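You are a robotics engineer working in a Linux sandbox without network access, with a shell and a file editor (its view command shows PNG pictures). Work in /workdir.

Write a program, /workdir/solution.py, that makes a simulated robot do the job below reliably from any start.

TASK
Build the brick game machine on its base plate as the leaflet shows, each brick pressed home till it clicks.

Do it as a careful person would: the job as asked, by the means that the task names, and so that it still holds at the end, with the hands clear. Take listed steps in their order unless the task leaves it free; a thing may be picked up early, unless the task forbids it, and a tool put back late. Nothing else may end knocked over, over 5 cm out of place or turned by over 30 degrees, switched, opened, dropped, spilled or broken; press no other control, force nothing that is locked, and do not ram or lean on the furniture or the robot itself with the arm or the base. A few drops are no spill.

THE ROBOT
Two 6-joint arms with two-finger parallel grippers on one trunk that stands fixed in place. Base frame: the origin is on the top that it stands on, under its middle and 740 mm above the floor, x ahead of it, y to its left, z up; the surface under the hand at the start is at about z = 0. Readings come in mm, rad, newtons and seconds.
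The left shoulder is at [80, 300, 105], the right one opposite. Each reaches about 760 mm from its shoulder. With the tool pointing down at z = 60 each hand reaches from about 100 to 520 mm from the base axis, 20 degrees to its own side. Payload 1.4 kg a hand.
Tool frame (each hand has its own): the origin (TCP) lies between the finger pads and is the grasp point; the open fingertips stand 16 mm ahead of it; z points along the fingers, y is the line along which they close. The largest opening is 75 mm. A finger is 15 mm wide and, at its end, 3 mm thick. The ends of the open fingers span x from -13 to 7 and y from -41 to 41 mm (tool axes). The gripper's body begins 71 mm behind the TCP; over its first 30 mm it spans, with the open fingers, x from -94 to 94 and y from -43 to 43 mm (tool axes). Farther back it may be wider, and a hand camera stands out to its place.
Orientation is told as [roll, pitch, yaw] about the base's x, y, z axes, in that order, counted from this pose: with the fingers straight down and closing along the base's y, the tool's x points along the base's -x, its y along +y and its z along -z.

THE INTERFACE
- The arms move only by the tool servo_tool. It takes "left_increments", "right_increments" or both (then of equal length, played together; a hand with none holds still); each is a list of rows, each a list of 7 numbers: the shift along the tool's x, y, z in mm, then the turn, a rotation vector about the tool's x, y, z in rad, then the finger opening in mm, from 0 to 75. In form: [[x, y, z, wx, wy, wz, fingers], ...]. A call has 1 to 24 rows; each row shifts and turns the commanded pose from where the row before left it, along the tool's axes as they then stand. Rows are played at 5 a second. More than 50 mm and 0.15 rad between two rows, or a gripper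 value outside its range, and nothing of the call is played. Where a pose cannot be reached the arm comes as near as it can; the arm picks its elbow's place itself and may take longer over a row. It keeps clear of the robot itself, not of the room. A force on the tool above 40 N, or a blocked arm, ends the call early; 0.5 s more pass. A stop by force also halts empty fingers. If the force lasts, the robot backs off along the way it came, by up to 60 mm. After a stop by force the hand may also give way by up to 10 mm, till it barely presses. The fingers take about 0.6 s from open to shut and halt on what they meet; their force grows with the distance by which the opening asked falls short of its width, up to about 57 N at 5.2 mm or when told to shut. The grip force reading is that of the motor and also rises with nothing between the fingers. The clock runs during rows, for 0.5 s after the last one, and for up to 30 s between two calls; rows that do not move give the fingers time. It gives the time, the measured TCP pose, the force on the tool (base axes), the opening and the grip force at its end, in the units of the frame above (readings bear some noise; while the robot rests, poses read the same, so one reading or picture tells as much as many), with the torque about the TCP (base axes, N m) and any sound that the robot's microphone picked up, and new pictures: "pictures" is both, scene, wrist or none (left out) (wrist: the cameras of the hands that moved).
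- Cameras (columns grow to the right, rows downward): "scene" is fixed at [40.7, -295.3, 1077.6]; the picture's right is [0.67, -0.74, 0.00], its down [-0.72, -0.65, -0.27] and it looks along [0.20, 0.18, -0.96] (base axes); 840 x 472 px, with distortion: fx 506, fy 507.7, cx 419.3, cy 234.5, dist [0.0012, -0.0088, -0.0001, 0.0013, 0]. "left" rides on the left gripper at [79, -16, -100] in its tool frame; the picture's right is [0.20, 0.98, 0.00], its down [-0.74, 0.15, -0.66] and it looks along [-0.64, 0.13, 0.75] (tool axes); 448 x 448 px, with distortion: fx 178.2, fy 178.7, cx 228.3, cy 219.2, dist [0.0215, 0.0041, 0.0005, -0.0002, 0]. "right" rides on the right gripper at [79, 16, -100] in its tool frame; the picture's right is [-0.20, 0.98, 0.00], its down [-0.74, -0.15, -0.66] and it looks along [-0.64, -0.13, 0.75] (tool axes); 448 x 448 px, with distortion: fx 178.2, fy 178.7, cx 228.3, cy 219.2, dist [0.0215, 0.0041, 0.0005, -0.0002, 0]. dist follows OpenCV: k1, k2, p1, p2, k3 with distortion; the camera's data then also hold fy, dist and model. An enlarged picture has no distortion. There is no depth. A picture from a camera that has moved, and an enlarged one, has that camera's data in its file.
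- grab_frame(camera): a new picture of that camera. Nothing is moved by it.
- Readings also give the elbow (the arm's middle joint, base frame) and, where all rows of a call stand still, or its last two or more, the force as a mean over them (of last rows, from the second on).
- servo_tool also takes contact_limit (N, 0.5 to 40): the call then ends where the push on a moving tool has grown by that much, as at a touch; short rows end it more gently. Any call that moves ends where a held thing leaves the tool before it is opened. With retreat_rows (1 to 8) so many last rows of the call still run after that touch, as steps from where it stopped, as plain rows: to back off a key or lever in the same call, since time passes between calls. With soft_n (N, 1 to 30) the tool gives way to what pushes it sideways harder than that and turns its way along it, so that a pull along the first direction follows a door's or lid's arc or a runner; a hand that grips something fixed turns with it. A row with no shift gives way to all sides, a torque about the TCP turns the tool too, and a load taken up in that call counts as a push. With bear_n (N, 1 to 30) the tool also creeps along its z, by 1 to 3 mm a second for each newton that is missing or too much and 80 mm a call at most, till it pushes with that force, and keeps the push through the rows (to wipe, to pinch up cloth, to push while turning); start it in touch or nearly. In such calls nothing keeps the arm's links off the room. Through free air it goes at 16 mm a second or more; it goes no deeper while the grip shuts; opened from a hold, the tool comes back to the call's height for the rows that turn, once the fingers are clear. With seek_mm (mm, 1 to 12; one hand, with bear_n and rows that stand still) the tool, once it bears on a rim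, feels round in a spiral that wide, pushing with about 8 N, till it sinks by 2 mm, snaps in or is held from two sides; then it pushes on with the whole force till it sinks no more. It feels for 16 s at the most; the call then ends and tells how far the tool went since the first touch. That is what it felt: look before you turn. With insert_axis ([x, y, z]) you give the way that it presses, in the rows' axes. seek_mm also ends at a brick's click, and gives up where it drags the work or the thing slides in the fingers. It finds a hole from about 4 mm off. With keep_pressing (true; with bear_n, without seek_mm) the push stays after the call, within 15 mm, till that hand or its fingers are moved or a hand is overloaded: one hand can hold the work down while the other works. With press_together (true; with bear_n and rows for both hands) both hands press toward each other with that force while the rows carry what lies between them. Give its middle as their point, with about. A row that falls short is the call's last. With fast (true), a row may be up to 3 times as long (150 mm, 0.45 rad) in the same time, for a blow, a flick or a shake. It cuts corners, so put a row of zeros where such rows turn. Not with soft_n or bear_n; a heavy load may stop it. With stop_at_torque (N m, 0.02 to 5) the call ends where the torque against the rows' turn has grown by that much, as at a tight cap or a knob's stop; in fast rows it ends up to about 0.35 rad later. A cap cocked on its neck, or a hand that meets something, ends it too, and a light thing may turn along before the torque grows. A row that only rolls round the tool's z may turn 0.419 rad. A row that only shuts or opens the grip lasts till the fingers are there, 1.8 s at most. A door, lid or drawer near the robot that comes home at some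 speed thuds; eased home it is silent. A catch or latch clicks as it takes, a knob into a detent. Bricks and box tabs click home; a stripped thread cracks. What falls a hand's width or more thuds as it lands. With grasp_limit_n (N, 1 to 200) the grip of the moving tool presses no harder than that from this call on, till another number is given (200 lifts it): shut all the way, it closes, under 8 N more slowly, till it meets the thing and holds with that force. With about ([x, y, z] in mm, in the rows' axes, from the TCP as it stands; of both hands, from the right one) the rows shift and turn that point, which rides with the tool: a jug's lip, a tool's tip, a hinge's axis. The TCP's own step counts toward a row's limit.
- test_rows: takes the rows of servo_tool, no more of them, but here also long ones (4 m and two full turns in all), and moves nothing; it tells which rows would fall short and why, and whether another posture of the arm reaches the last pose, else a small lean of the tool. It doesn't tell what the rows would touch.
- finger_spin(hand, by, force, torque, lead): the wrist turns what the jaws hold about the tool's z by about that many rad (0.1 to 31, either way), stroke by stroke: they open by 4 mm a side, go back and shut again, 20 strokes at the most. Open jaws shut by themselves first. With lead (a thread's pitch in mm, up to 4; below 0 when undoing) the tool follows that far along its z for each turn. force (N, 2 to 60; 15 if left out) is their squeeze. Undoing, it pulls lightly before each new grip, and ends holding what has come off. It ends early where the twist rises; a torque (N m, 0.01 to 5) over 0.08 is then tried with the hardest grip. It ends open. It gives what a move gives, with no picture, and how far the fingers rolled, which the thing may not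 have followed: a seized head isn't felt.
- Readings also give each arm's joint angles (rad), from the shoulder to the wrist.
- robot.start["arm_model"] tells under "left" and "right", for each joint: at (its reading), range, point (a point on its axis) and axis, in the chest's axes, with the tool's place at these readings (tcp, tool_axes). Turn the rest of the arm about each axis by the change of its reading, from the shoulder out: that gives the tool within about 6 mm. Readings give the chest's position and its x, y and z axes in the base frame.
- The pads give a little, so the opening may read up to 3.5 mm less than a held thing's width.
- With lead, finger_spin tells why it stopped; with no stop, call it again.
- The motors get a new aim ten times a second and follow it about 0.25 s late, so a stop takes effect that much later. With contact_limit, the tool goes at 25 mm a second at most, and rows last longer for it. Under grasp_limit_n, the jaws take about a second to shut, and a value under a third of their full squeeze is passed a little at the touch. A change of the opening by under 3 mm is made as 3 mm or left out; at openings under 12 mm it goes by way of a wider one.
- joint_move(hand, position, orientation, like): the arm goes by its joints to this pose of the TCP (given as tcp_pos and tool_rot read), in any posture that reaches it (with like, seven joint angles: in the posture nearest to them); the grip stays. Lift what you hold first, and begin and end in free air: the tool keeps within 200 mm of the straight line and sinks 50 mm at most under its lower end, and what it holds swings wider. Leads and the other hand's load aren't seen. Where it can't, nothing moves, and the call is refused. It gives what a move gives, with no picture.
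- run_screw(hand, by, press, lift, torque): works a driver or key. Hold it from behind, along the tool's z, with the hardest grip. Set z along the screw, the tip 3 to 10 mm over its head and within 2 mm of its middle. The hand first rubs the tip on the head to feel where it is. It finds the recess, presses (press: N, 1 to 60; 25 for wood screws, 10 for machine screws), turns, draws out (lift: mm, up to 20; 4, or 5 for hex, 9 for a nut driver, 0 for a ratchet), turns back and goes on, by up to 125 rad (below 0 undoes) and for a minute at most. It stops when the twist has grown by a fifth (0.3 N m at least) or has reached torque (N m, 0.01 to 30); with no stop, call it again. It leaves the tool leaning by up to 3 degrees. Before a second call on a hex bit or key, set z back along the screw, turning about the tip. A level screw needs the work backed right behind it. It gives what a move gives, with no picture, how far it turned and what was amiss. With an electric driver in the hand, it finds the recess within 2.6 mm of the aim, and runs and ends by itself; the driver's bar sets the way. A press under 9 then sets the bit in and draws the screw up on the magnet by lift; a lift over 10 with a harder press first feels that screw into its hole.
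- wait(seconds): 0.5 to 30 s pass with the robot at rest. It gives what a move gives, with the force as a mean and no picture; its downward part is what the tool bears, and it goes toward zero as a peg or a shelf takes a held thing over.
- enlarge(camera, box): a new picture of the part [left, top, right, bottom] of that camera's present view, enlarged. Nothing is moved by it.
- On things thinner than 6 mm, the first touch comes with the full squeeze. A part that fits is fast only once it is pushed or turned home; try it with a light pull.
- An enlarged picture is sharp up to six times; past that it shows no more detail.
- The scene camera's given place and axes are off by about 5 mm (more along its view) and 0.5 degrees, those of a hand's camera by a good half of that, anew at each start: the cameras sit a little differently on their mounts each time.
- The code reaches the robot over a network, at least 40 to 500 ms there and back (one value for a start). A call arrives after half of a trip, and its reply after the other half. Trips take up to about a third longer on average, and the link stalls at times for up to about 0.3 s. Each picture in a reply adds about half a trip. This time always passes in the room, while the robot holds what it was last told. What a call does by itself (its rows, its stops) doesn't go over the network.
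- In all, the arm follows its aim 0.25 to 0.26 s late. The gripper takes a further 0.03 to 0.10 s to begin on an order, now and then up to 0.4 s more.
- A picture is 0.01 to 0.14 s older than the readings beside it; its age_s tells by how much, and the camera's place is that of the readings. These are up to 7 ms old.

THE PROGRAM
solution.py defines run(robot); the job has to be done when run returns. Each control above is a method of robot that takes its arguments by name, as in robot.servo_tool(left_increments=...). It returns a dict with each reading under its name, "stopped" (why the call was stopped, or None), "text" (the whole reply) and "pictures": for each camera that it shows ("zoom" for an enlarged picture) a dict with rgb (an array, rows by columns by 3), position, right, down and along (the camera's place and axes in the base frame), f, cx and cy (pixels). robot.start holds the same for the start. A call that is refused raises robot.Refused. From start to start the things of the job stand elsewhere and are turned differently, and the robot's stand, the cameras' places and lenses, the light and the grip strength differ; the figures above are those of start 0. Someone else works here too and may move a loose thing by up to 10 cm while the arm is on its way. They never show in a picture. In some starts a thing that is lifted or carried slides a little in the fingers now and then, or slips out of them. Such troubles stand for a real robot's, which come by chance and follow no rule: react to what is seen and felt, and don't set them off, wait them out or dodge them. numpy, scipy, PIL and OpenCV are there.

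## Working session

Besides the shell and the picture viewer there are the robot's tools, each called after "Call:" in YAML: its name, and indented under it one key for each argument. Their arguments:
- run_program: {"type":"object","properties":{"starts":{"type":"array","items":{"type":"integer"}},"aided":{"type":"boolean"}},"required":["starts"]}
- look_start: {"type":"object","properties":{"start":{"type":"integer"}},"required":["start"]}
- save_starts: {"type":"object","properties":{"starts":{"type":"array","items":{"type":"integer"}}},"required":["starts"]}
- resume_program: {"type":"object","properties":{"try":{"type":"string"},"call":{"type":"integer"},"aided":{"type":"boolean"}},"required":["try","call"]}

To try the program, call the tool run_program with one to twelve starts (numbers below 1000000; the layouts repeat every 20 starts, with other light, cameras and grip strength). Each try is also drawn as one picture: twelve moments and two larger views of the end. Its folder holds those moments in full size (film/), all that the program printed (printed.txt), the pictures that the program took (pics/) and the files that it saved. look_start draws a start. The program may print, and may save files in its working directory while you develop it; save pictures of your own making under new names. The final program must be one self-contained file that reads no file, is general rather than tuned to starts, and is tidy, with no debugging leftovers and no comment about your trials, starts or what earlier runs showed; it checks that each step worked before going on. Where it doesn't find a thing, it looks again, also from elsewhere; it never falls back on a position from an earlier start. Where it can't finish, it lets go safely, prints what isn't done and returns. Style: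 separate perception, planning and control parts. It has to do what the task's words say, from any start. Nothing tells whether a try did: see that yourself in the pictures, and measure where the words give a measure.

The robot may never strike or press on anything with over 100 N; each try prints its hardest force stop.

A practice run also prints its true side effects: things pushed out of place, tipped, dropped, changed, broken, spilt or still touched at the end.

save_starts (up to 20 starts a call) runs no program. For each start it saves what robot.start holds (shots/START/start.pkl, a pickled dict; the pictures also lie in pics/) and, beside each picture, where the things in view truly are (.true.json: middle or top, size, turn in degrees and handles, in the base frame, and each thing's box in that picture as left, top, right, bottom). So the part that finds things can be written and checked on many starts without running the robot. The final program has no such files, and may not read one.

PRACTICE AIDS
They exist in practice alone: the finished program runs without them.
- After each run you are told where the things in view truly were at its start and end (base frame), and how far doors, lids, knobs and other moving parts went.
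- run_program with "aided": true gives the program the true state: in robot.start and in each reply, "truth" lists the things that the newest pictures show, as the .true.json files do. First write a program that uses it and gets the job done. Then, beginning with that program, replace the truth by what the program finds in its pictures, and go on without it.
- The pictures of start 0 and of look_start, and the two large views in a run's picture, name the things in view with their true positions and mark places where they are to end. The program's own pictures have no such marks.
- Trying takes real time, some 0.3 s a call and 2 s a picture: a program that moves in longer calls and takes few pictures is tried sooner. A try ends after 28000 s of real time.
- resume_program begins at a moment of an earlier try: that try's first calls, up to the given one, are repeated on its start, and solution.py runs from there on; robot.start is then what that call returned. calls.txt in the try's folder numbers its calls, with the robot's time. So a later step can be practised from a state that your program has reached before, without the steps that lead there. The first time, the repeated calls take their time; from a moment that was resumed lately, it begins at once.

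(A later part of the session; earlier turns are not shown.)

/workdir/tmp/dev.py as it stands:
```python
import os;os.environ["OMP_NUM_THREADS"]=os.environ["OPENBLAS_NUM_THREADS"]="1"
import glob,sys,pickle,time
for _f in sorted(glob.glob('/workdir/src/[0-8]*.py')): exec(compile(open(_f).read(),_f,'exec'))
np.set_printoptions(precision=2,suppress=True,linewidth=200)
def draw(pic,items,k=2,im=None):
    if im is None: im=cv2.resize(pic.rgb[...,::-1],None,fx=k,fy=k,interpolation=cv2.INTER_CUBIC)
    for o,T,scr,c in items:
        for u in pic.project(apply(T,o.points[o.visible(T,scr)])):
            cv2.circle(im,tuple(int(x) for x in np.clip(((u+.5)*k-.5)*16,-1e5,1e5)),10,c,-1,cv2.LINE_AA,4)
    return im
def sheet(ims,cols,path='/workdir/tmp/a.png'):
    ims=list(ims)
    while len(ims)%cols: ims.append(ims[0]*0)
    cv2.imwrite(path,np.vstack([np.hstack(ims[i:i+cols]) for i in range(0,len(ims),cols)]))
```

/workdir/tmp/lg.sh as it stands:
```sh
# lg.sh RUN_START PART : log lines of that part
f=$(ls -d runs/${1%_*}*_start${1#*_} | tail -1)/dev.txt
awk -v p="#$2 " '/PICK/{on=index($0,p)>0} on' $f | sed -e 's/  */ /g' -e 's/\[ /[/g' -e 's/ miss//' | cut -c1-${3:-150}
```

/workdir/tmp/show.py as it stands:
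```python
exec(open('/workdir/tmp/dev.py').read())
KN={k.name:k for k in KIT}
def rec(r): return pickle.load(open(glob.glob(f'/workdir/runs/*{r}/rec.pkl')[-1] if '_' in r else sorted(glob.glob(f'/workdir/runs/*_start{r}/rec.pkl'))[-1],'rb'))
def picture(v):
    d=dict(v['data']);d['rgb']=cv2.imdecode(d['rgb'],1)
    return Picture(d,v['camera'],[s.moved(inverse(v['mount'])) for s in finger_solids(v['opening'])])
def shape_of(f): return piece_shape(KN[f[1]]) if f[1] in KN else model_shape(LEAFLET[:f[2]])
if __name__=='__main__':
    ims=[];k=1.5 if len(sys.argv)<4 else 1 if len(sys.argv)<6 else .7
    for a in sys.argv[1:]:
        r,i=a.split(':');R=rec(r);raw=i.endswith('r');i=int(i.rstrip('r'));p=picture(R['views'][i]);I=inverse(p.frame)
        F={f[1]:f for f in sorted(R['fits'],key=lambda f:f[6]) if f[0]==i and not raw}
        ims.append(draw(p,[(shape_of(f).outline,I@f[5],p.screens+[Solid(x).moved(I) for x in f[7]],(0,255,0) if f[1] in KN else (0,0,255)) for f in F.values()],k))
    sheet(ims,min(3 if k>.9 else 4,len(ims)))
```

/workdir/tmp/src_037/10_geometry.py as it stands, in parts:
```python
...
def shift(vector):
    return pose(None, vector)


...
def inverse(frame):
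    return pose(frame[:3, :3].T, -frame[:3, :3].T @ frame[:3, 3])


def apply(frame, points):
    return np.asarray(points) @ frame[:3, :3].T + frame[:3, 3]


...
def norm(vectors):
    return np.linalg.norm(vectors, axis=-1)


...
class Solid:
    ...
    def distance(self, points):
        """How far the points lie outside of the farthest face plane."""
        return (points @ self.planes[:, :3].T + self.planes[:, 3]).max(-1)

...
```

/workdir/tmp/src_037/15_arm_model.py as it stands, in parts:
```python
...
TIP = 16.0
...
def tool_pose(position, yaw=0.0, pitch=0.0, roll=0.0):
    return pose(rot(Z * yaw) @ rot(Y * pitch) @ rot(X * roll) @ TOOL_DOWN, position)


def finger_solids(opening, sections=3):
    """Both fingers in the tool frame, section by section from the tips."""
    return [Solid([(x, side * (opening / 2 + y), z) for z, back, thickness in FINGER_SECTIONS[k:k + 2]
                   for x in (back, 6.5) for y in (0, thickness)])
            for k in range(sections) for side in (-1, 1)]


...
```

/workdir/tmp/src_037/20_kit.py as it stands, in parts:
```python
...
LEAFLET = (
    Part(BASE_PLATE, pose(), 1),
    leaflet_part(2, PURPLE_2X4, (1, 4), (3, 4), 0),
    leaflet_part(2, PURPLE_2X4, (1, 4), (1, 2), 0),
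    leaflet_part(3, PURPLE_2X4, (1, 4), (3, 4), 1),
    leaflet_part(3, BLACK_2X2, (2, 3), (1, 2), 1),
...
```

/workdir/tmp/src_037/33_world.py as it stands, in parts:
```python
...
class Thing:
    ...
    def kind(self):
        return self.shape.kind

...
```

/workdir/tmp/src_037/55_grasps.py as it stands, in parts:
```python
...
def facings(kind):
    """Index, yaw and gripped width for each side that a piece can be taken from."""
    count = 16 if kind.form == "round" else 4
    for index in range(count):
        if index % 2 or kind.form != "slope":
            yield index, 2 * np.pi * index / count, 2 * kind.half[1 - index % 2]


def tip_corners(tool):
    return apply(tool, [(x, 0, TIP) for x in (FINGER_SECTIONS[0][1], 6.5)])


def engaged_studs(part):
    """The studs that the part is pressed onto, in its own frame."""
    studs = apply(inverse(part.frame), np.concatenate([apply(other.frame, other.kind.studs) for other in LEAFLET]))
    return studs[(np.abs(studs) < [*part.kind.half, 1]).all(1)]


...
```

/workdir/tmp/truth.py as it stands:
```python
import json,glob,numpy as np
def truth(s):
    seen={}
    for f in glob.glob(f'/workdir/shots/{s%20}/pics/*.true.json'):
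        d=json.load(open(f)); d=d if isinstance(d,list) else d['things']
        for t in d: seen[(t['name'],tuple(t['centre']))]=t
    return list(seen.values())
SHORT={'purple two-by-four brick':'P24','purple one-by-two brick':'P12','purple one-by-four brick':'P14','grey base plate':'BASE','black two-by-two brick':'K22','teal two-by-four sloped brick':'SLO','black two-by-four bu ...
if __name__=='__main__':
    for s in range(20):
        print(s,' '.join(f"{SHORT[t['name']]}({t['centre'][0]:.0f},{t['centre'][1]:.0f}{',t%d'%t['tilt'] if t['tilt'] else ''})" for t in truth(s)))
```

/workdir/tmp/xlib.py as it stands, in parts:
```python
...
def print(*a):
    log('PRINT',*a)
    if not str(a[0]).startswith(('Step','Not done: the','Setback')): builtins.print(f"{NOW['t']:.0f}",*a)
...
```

```bash
cd /workdir && cat > tmp/t74.py <<'E'
exec(open('/workdir/tmp/dev.py').read())
for n in (2,8,10,11,16,17):
    part=LEAFLET[n];kind=part.kind;mid=engaged_studs(part).mean(0);C=apply(inverse(part.frame),np.concatenate([apply(p.frame,p.kind.solid.corners) for p in LEAFLET[:n]]))
    print(n,mid)
    for facing,yaw,width in facings(kind):
        if facing%2==0:continue
        for pad,low in ([(5,8.5),(4,11.)] if kind.height>10 else [(2,1.5)]):
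          for share in ((1,.6) if norm(mid)>1 else (1,)):
            o=[]
            for pitch in np.arange(-0.75,0.5,.15):
                tool=tool_pose(mid*share,yaw,pitch)@shift([-.5,0,pad-TIP]);tool[2,3]+=low-tip_corners(tool)[:,2].min()
                o.append(min(s.distance(apply(inverse(tool),C)).min() for s in finger_solids(width-8,2)))
            print('  ',facing,low,share,np.round(o,1))
E
python3 tmp/t74.py
```

```text
2 [0. 0. 0.]
   1 8.5 1 [ 8.7  8.3  7.4  6.   4.1  1.6 -0.1 -1.  -1.3]
   1 11.0 1 [ 9.1  9.   8.3  7.2  5.4  3.1  1.6  0.  -0.8]
   3 8.5 1 [ 3.9  5.7  7.1  8.3  9.4 10.3 10.8 10.8 10.2]
   3 11.0 1 [ 5.1  6.6  7.8  8.8  9.6 10.3 10.6 10.3  9.5]
8 [ 0. -0.  0.]
   1 8.5 1 [ 6.7  8.   7.4  6.   4.1  1.6 -0.1 -1.  -1.3]
   1 11.0 1 [ 9.   9.   8.3  7.2  5.4  3.1  1.6  0.  -0.8]
   3 8.5 1 [3.9 5.7 7.1 8.3 9.1 8.5 9.1 9.3 8.9]
   3 11.0 1 [ 5.1  6.6  7.8  8.8  9.6 10.3 10.6 10.3  9.5]
10 [0. 0. 0.]
   1 8.5 1 [ 8.7  8.3  7.4  6.   4.1  1.6 -0.1 -1.  -1.3]
   1 11.0 1 [ 9.1  9.   8.3  7.2  5.4  3.1  1.6  0.  -0.8]
   3 8.5 1 [ 3.9  5.7  7.1  8.3  9.4 10.3 10.8 10.8 10.2]
   3 11.0 1 [ 5.1  6.6  7.8  8.8  9.6 10.3 10.6 10.3  9.5]
11 [-0.  8.  0.]
   1 1.5 1 [ 3.8  2.4  1.9  1.3  1.   0.6 -0.1 -0.5 -1.4]
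   1 1.5 0.6 [ 2.1  1.7  1.8  1.9  1.9  1.   0.4 -0.4 -2.8]
   3 1.5 1 [0.2 0.6 1.  1.4 1.8 2.3 2.5 2.4 1.9]
   3 1.5 0.6 [2.5 3.3 3.9 4.3 3.  1.9 1.9 1.9 1.8]
16 [0. 8. 0.]
   1 8.5 1 [ 1.3  1.   0.7  0.3 -0.  -0.4 -0.5 -0.6 -0.7]
   1 8.5 0.6 [ 3.9  3.5  2.7  1.5  0.1 -0.4 -0.6 -0.8 -0.9]
   1 11.0 1 [ 1.7  1.5  1.2  0.8  0.4  0.  -0.  -0.1 -0.2]
   1 11.0 0.6 [ 4.4  4.2  3.6  2.7  1.2  0.  -0.1 -0.3 -0.5]
   3 8.5 1 [-0.8 -0.7 -0.1  0.7  1.5  2.3  2.9  3.2  3. ]
   3 8.5 0.6 [0.4 1.7 2.8 3.8 4.6 5.5 6.1 6.2 5.9]
   3 11.0 1 [-0.4 -0.   0.6  1.2  1.7  2.3  2.7  2.7  2.3]
   3 11.0 0.6 [1.6 2.6 3.5 4.2 4.9 5.5 5.9 5.8 5.2]
17 [0. 0. 0.]
   1 1.5 1 [3.  3.2 3.2 2.9 2.3 1.9 2.3 2.9 3.2]
   3 1.5 1 [3.  3.2 3.2 2.9 2.3 1.9 2.3 2.9 3.2]
```

```bash
cd /workdir && f(){ sh tmp/lg.sh $1 $2 300 | grep -v found | sed -e 's/^\[[0-9]* c[0-9]* //' -e 's/ \[[^]]*\] d/ d/' | cut -c1-125; }; f 037_302 11 | tail -27 | head -22; python3 tmp/show.py 302:252 302:252r
```

```text
v335] PICK #11 black 2x4 plate [146. 0. 6.] y121 t1 s0.88 right own 38 cost 4.9 facing 3 pitch 0.00 studs False skew 0.00 Non
v338] grasp err [0.06 -0.43 0.14 0.17 0.45 -0.29] pulses 3 s0.80
v339] held 62.6 0.76 [0.01 -0.03 0.17 -0.3 -0.15 -0.33]
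v340] appro 0 [-1.44 4.36 30.48 -0.48 0.14 -0.21] 0.76 0.83 F [-8.5 -4.4 -4.6] W [344.5 -119.1 72.5] d0.0
v341] land 0 [1.39 3.77 6.3 -0.14 0.23 0.14] 0.78 0.81 F [-3.1 -1.7 0.5] W [345.4 -120.3 73. ] d-0.1
v342] land 0 [-2.46 -1.88 7.95 -1.08 -0.06 -0.18] 0.77 0.80 F [2. -0.3 1. ] W [345.7 -117.9 72.7] d0.0
v343] land 0 [-0.24 -0.41 8.15 -0.85 -0.47 0.11] 0.77 0.81 F [1.6 0.3 0.9] W [347. -120. 72.6] d-0.0
v344] land 0 [-0.07 -0.1 2.79 -0.06 0.03 0.09] 0.79 0.79 F [-4.3 -2.4 0.8] W [347.1 -120.5 73. ] d-0.0
v345] push 3.5 [-0.05 -0.09 2.81 -0.12 0.16 -0.01] 0.78 0.78 F [-1.9 -2.1 2.8] W [347.5 -120.6 72.8] d-0.0
v346] push 9.0 [-0.06 -0.12 2.65 -0.05 0.17 0. ] 0.77 0.80 F [-3.1 -1.3 8.7] W [347.7 -120.8 72.3] d0.0
v347] push 12.0 [-0.07 -0.09 2.55 -0.03 0.17 0.01] 0.77 0.81 F [-4.9 -1.9 11.3] W [347.9 -121. 71.8] d-0.0
v348] push 15.0 [-0.04 -0.06 2.49 0.02 0.04 0.11] 0.80 0.80 F [-4.3 -3.2 15.3] W [347.9 -120.9 71.8] d-0.1
v348] offset [0. -0.15] after [0.15 0.84]
v349] land 0 [0.15 0.71 3.67 -2.82 -0.1 -0.05] 0.80 0.72 F [4.9 3.1 -1.7] W [346.8 -120.3 76.5] d1.6
v350] land 0 [0.16 0.84 4.2 -0.09 0.09 -0.04] 0.79 0.80 F [-2.5 -2.2 0.3] W [347. -120.6 73. ] d1.6
v351] push 3.5 [0.16 0.81 4.2 -0.08 0.14 -0.1 ] 0.78 0.80 F [-2.4 -0.8 3.2] W [347.4 -120.5 72.8] d1.7
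v352] push 9.0 [0.15 0.79 4.09 0.02 0.08 -0.01] 0.78 0.81 F [-2.4 -1.6 7.8] W [347.6 -120.7 72.2] d1.6
v353] push 12.0 [0.15 0.82 3.99 -0.02 0.2 -0.09] 0.78 0.80 F [-4.1 -2.7 11.8] W [347.7 -120.9 71.8] d1.7
v354] push 15.0 [0.15 0.85 3.94 0.05 0.02 0.01] 0.79 0.80 F [-3.9 -2.5 14.2] W [347.5 -120.5 71.8] d1.6
v354] SEATED black 2x4 plate
v355] tip 4.0 F [-2.6 -1.1 4.5] [-1.9 -22.6 77.5]
v355] tip 9.0 F [-1.8 -2.2 9.2] [-1.8 -22.7 76.9]
```

View /workdir/tmp/a.png

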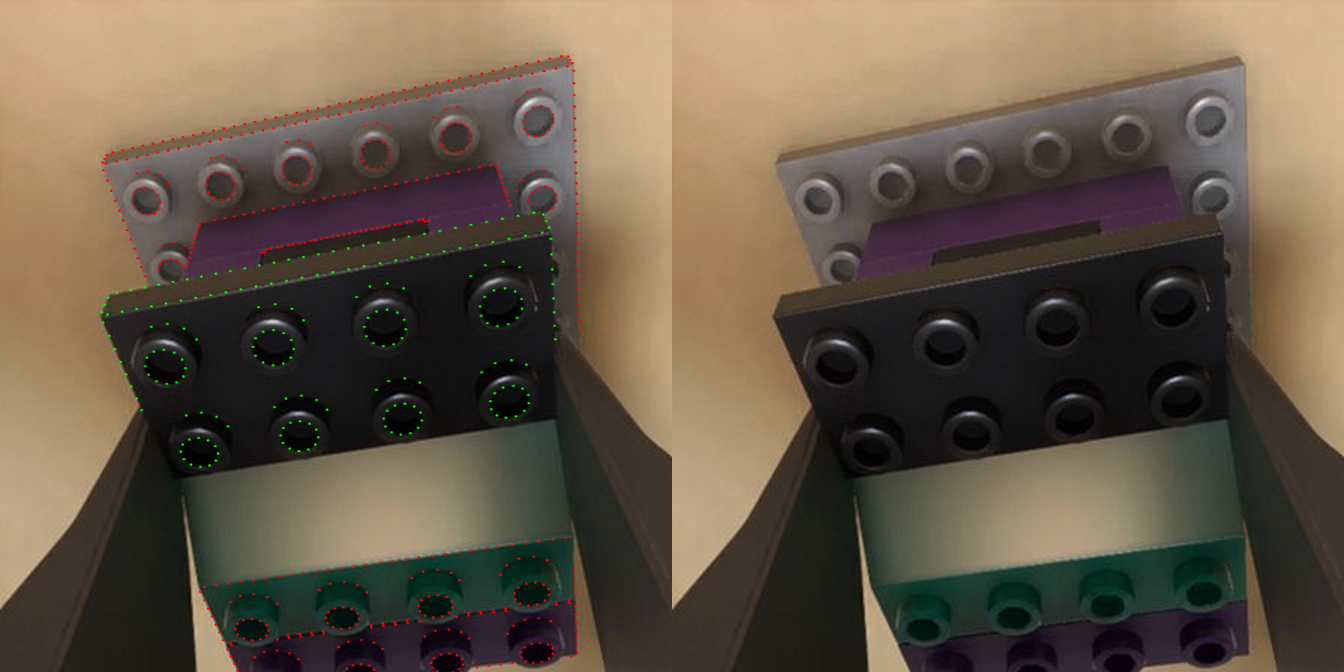

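```bash
cd /workdir && cat tmp/t42.py | head -40; cat tmp/off.py; grep -n "board" src/*.py | grep -E "low|high" | cut -c1-170
```

```text
import sys,re;sys.path.insert(0,'tmp')
from truth import *
N={'P24':'purple 2x4 brick','P12':'purple 1x2','P14':'purple 1x4','BASE':'grey','K22':'black 2x2','SLO':'teal sloped','KPL':'black 2x4','T24':'teal 2x4','RED':'red','WHI':'white','Y24':'yellow','PPL':'purple 2x4 plate'}
for f in sorted(glob.glob(f'runs/{sys.argv[1]}*/dev.txt')):
    s=int(f.split('start')[-1][:-8]);L=[]
    for l in open(f):
        if 'PICK' in l:break
        m=re.search(r'\]    (.*) \[(.*)\] y.* s(.*)',l)
        if m:L.append((m[1],np.array(m[2].split(),float),m[3]))
    o=[];E=[]
    for t in truth(s):
        k=SHORT[t['name']]
        if k=='BRD':continue
        c=[(np.linalg.norm(p-t['centre']),p,sc) for n,p,sc in L if n.startswith(N[k])];c=min(c,key=lambda c:c[0],default=None)
        if c is None or c[0]>45:o.append(f"MISS {k}{t['centre']} t{t['tilt']}")
        else:E.append(c[1]-t['centre'])
    print(s,len(L),*o,'err mean',np.mean(E,0).round(),'max',np.abs(E).max(0).round(),[(p,sc) for n,p,sc in L if 'black 2x4' in n])
exec(open('/workdir/tmp/show.py').read().split("if __name__")[0])
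class Fake:
    Refused=KeyError
    def __init__(s,start): s.start=start
def job_at(r,call=None):
    R=rec(r);j=Job(Fake(R['start']));ks=sorted(R['snaps']);k=ks[0] if call is None else max(c for c in ks if c<=call);S=R['snaps'][k]
    for a,d in zip(j.arms,S['arms']):
        d=dict(d);a.calibration.mount=d.pop('mount');a.calibration.offsets=d.pop('offsets');a.__dict__.update(d)
    w=j.world;w.board=Board(S['board'],S['board']+BOARD_SIZE);w.model=Thing(model_shape(LEAFLET[:S['model'][1]]),S['model'][0])
    w.pieces=[Thing(piece_shape(KN[n]),f,.8) for n,f in S['pieces']]
    j.R=R
    return j
def desc(t): return f"{t.kind.name} {t.centre.round()} y{np.degrees(heading(t.frame)):.0f} t{np.degrees(np.arccos(np.clip(t.frame[2,2],-1,1))):.0f} s{t.score:.2f}"
src/50_space.py:98:        blocks = [block(pose(), [-far] * 3, [far, far, 0]), block(pose(), [*board.low, -far], [*board.high, BOARD_HEIGHT])]
src/50_space.py:99:        foot, half_width = [board.high[0] + 30, (board.low[1] + board.high[1]) / 2, 0], 235
src/50_space.py:100:        right, left = min(board.low[1] - 140, -LEAST_WIDTH), max(board.high[1] + 140, LEAST_WIDTH)
src/55_grasps.py:146:    places = places[(np.abs(world.board.inside(places)) > 52) & (places[:, 0] < world.board.high[0])]
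src/65_station.py:88:            cells = table_cells(arm.side, near, far or max(arm.side * board.low[1], arm.side * board.high[1]) + 70)
```

```bash
cd /workdir; ls; wc -l src/*.py; cat mk.sh; cat src/00_head.py src/10_geometry.py src/20_kit.py
```

```text
dev.txt
mk.sh
pics
runs
shots
solution.py
src
start0
tmp
    18 src/00_head.py
   102 src/10_geometry.py
   126 src/15_arm_model.py
    99 src/20_kit.py
   293 src/30_edges.py
   165 src/33_world.py
   182 src/35_find.py
    68 src/36_calibrate.py
    98 src/37_track.py
   250 src/50_space.py
   297 src/55_grasps.py
   244 src/60_arm.py
   206 src/65_station.py
   125 src/70_handling.py
   204 src/75_seating.py
   164 src/80_job.py
  2641 total
cat src/[0-8]*.py tmp/xlib.py tmp/x.py > solution.py
"""Builds the brick game machine of the leaflet on its base plate.

Lengths are in mm, angles in rad, forces in N. A pose is a 4 x 4 matrix; a
twist is a shift followed by a rotation vector, both in the axes of the pose
that it changes.
"""
import collections
import contextlib
import functools
import itertools
import re
from dataclasses import dataclass, field, replace

import cv2
import numpy as np
from scipy.optimize import least_squares
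from scipy.spatial import ConvexHull
from scipy.spatial.transform import Rotation


# =============================================================================
# Geometry
# =============================================================================

X, Y, Z = np.eye(3)
ORIGIN = np.zeros(3)


def rot(vector):
    return cv2.Rodrigues(np.asarray(vector, float))[0]


def rotvec(matrix):
    return Rotation.from_matrix(matrix).as_rotvec()


def pose(rotation=None, position=ORIGIN):
    result = np.eye(4)
    if rotation is not None:
        result[:3, :3] = rotation
    result[:3, 3] = position
    return result


def shift(vector):
    return pose(None, vector)


def turn(vector):
    return pose(rot(vector))


def inverse(frame):
    return pose(frame[:3, :3].T, -frame[:3, :3].T @ frame[:3, 3])


def apply(frame, points):
    return np.asarray(points) @ frame[:3, :3].T + frame[:3, 3]


def twisted(frame, twist):
    return frame @ pose(rot(twist[3:]), twist[:3])


def twist_between(start, end):
    step = inverse(start) @ end
    return np.r_[step[:3, 3], rotvec(step[:3, :3])]


def norm(vectors):
    return np.linalg.norm(vectors, axis=-1)


def unit(vectors):
    return vectors / np.maximum(norm(vectors), 1e-9)[..., None]


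def wrap(angle, period=2 * np.pi):
    return (angle + period / 2) % period - period / 2


def heading(frame):
    return np.arctan2(frame[1, 0], frame[0, 0])


def ring(count):
    angles = (np.arange(count) + 0.5) * 2 * np.pi / count
    return np.c_[np.cos(angles), np.sin(angles), np.zeros(count)]


def box(low, high):
    return np.array(list(itertools.product(*zip(low, high))), float)


class Solid:
    """A convex body, given by its corners and the planes of its faces."""

    def __init__(self, corners, planes=None):
        self.corners = np.asarray(corners, float)
        if planes is None:
            planes = np.unique(ConvexHull(self.corners).equations.round(6) + 0.0, axis=0)
        self.planes = planes

    def moved(self, frame):
        normals = self.planes[:, :3] @ frame[:3, :3].T
        return Solid(apply(frame, self.corners), np.c_[normals, self.planes[:, 3] - normals @ frame[:3, 3]])

    def distance(self, points):
        """How far the points lie outside of the farthest face plane."""
        return (points @ self.planes[:, :3].T + self.planes[:, 3]).max(-1)

    def blocks(self, points, eye, margin):
        """Whether the body, grown by the margin, lies between the points and the eye."""
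        height = points @ self.planes[:, :3].T + self.planes[:, 3] - margin
        slope = (eye - points) @ self.planes[:, :3].T
        slope[np.abs(slope) < 1e-9] = 1e-9
        crossing = -height / slope
        enter = np.where(slope < 0, crossing, 0).max(1)
        leave = np.where(slope > 0, crossing, 1).min(1)
        return np.maximum(enter, 0) < np.minimum(leave, 1)


# =============================================================================
# The kit and the leaflet
# =============================================================================

PITCH = 16.0
BRICK_HEIGHT = 19.2
PLATE_HEIGHT = 6.4
SLOPE_LIP = 6.9
SIDE_PLAY = 0.3
WALL = 3.0
STUD_HEIGHT = 4.05
STUD_RADIUS = 4.7
HOLE_RADIUS = 2.88
STUD_CAPTURE = 0.85
BOARD_HEIGHT = 9.0
BOARD_SIZE = np.array([300.0, 800.0])


class Kind:
    """A sort of piece. Its frame lies in the middle of its foot, x along it and z up."""

    def __init__(self, name, colour, length, width, height, form="box"):
        self.name, self.colour, self.height, self.form = name, colour, height, form
        self.look = colour, length, width, form
        self.half = np.array([length, width]) * PITCH / 2 - SIDE_PLAY
        a, b = self.half
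        corners = box([-a, -b, 0], [a, b, height])
        self.studs = np.array([[(i - (length - 1) / 2) * PITCH, (j - (width - 1) / 2) * PITCH, height]
                               for i in range(length) for j in range(width)])
        self.symmetry = 4 if length == width else 2
        if form == "slope":
            profile = [(-b, 0), (-b, SLOPE_LIP), (0, height), (b, height), (b, 0)]
            corners = [(x, y, z) for x in (-a, a) for y, z in profile]
            self.studs = self.studs[self.studs[:, 1] > 0]
            self.symmetry = 1
        elif form == "round":
            corners = np.concatenate([ring(24) * (a - 0.15) + level * Z for level in (0, height)])
            self.symmetry = 24
        self.solid = Solid(corners)
        self.hollow = Solid(self.solid.corners * [*1 - WALL / self.half, 0.5])
        self.centre = height / 2 * Z
        stud_tops = self.studs[:, None] + ring(8) * (STUD_RADIUS - 0.5) + STUD_HEIGHT * Z
        self.extremes = np.r_[self.solid.corners, stud_tops.reshape(-1, 3)]


BASE_PLATE = Kind("grey base plate", "grey", 6, 6, PLATE_HEIGHT)
PURPLE_2X4 = Kind("purple 2x4 brick", "purple", 4, 2, BRICK_HEIGHT)
PURPLE_1X4 = Kind("purple 1x4 brick", "purple", 4, 1, BRICK_HEIGHT)
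PURPLE_1X2 = Kind("purple 1x2 brick", "purple", 2, 1, BRICK_HEIGHT)
PURPLE_PLATE = Kind("purple 2x4 plate", "purple", 4, 2, PLATE_HEIGHT)
BLACK_2X2 = Kind("black 2x2 brick", "black", 2, 2, BRICK_HEIGHT)
BLACK_PLATE = Kind("black 2x4 plate", "black", 4, 2, PLATE_HEIGHT)
TEAL_2X4 = Kind("teal 2x4 brick", "teal", 4, 2, BRICK_HEIGHT)
TEAL_SLOPE = Kind("teal sloped brick", "teal", 4, 2, BRICK_HEIGHT, "slope")
YELLOW_2X4 = Kind("yellow 2x4 brick", "yellow", 4, 2, BRICK_HEIGHT)
WHITE_PLATE = Kind("white 1x2 plate", "white", 2, 1, PLATE_HEIGHT)
RED_ROUND = Kind("red round brick", "red", 1, 1, BRICK_HEIGHT, "round")


@dataclass(eq=False)
class Part:
    """A piece at its place in the frame of the base plate."""
    kind: Kind
    frame: np.ndarray
    step: int = 0


def leaflet_part(step, kind, columns, rows, bricks_below, plates_below=0):
    """Columns count 0 to 5 from the left, rows 0 to 5 from the machine's front."""
    position = [(np.mean(columns) - 2.5) * PITCH, (np.mean(rows) - 2.5) * PITCH,
                bricks_below * BRICK_HEIGHT + (1 + plates_below) * PLATE_HEIGHT]
    runs_backward = np.ptp(rows) > np.ptp(columns)
    return Part(kind, pose(rot(Z * np.pi / 2 * runs_backward), position), step)


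# Within a step the rear piece comes first, so that the front one does not hide it from the camera.
LEAFLET = (
    Part(BASE_PLATE, pose(), 1),
    leaflet_part(2, PURPLE_2X4, (1, 4), (3, 4), 0),
    leaflet_part(2, PURPLE_2X4, (1, 4), (1, 2), 0),
    leaflet_part(3, PURPLE_2X4, (1, 4), (3, 4), 1),
    leaflet_part(3, BLACK_2X2, (2, 3), (1, 2), 1),
    leaflet_part(4, PURPLE_1X2, (1, 1), (1, 2), 1),
    leaflet_part(4, PURPLE_1X2, (4, 4), (1, 2), 1),
    leaflet_part(5, PURPLE_2X4, (1, 2), (1, 4), 2),
    leaflet_part(5, PURPLE_2X4, (3, 4), (1, 4), 2),
    leaflet_part(6, PURPLE_1X4, (1, 4), (4, 4), 3),
    leaflet_part(6, TEAL_SLOPE, (1, 4), (2, 3), 3),
    leaflet_part(7, BLACK_PLATE, (1, 4), (0, 1), 3),
    leaflet_part(8, WHITE_PLATE, (3, 4), (0, 0), 3, 1),
    leaflet_part(8, RED_ROUND, (1, 1), (0, 0), 3, 1),
    leaflet_part(9, TEAL_2X4, (1, 4), (3, 4), 4),
    leaflet_part(10, PURPLE_1X4, (1, 4), (4, 4), 5),
    leaflet_part(10, YELLOW_2X4, (1, 4), (2, 3), 5),
    leaflet_part(11, PURPLE_PLATE, (1, 4), (3, 4), 6),
)
KIT = collections.Counter(part.kind for part in LEAFLET[1:])
```

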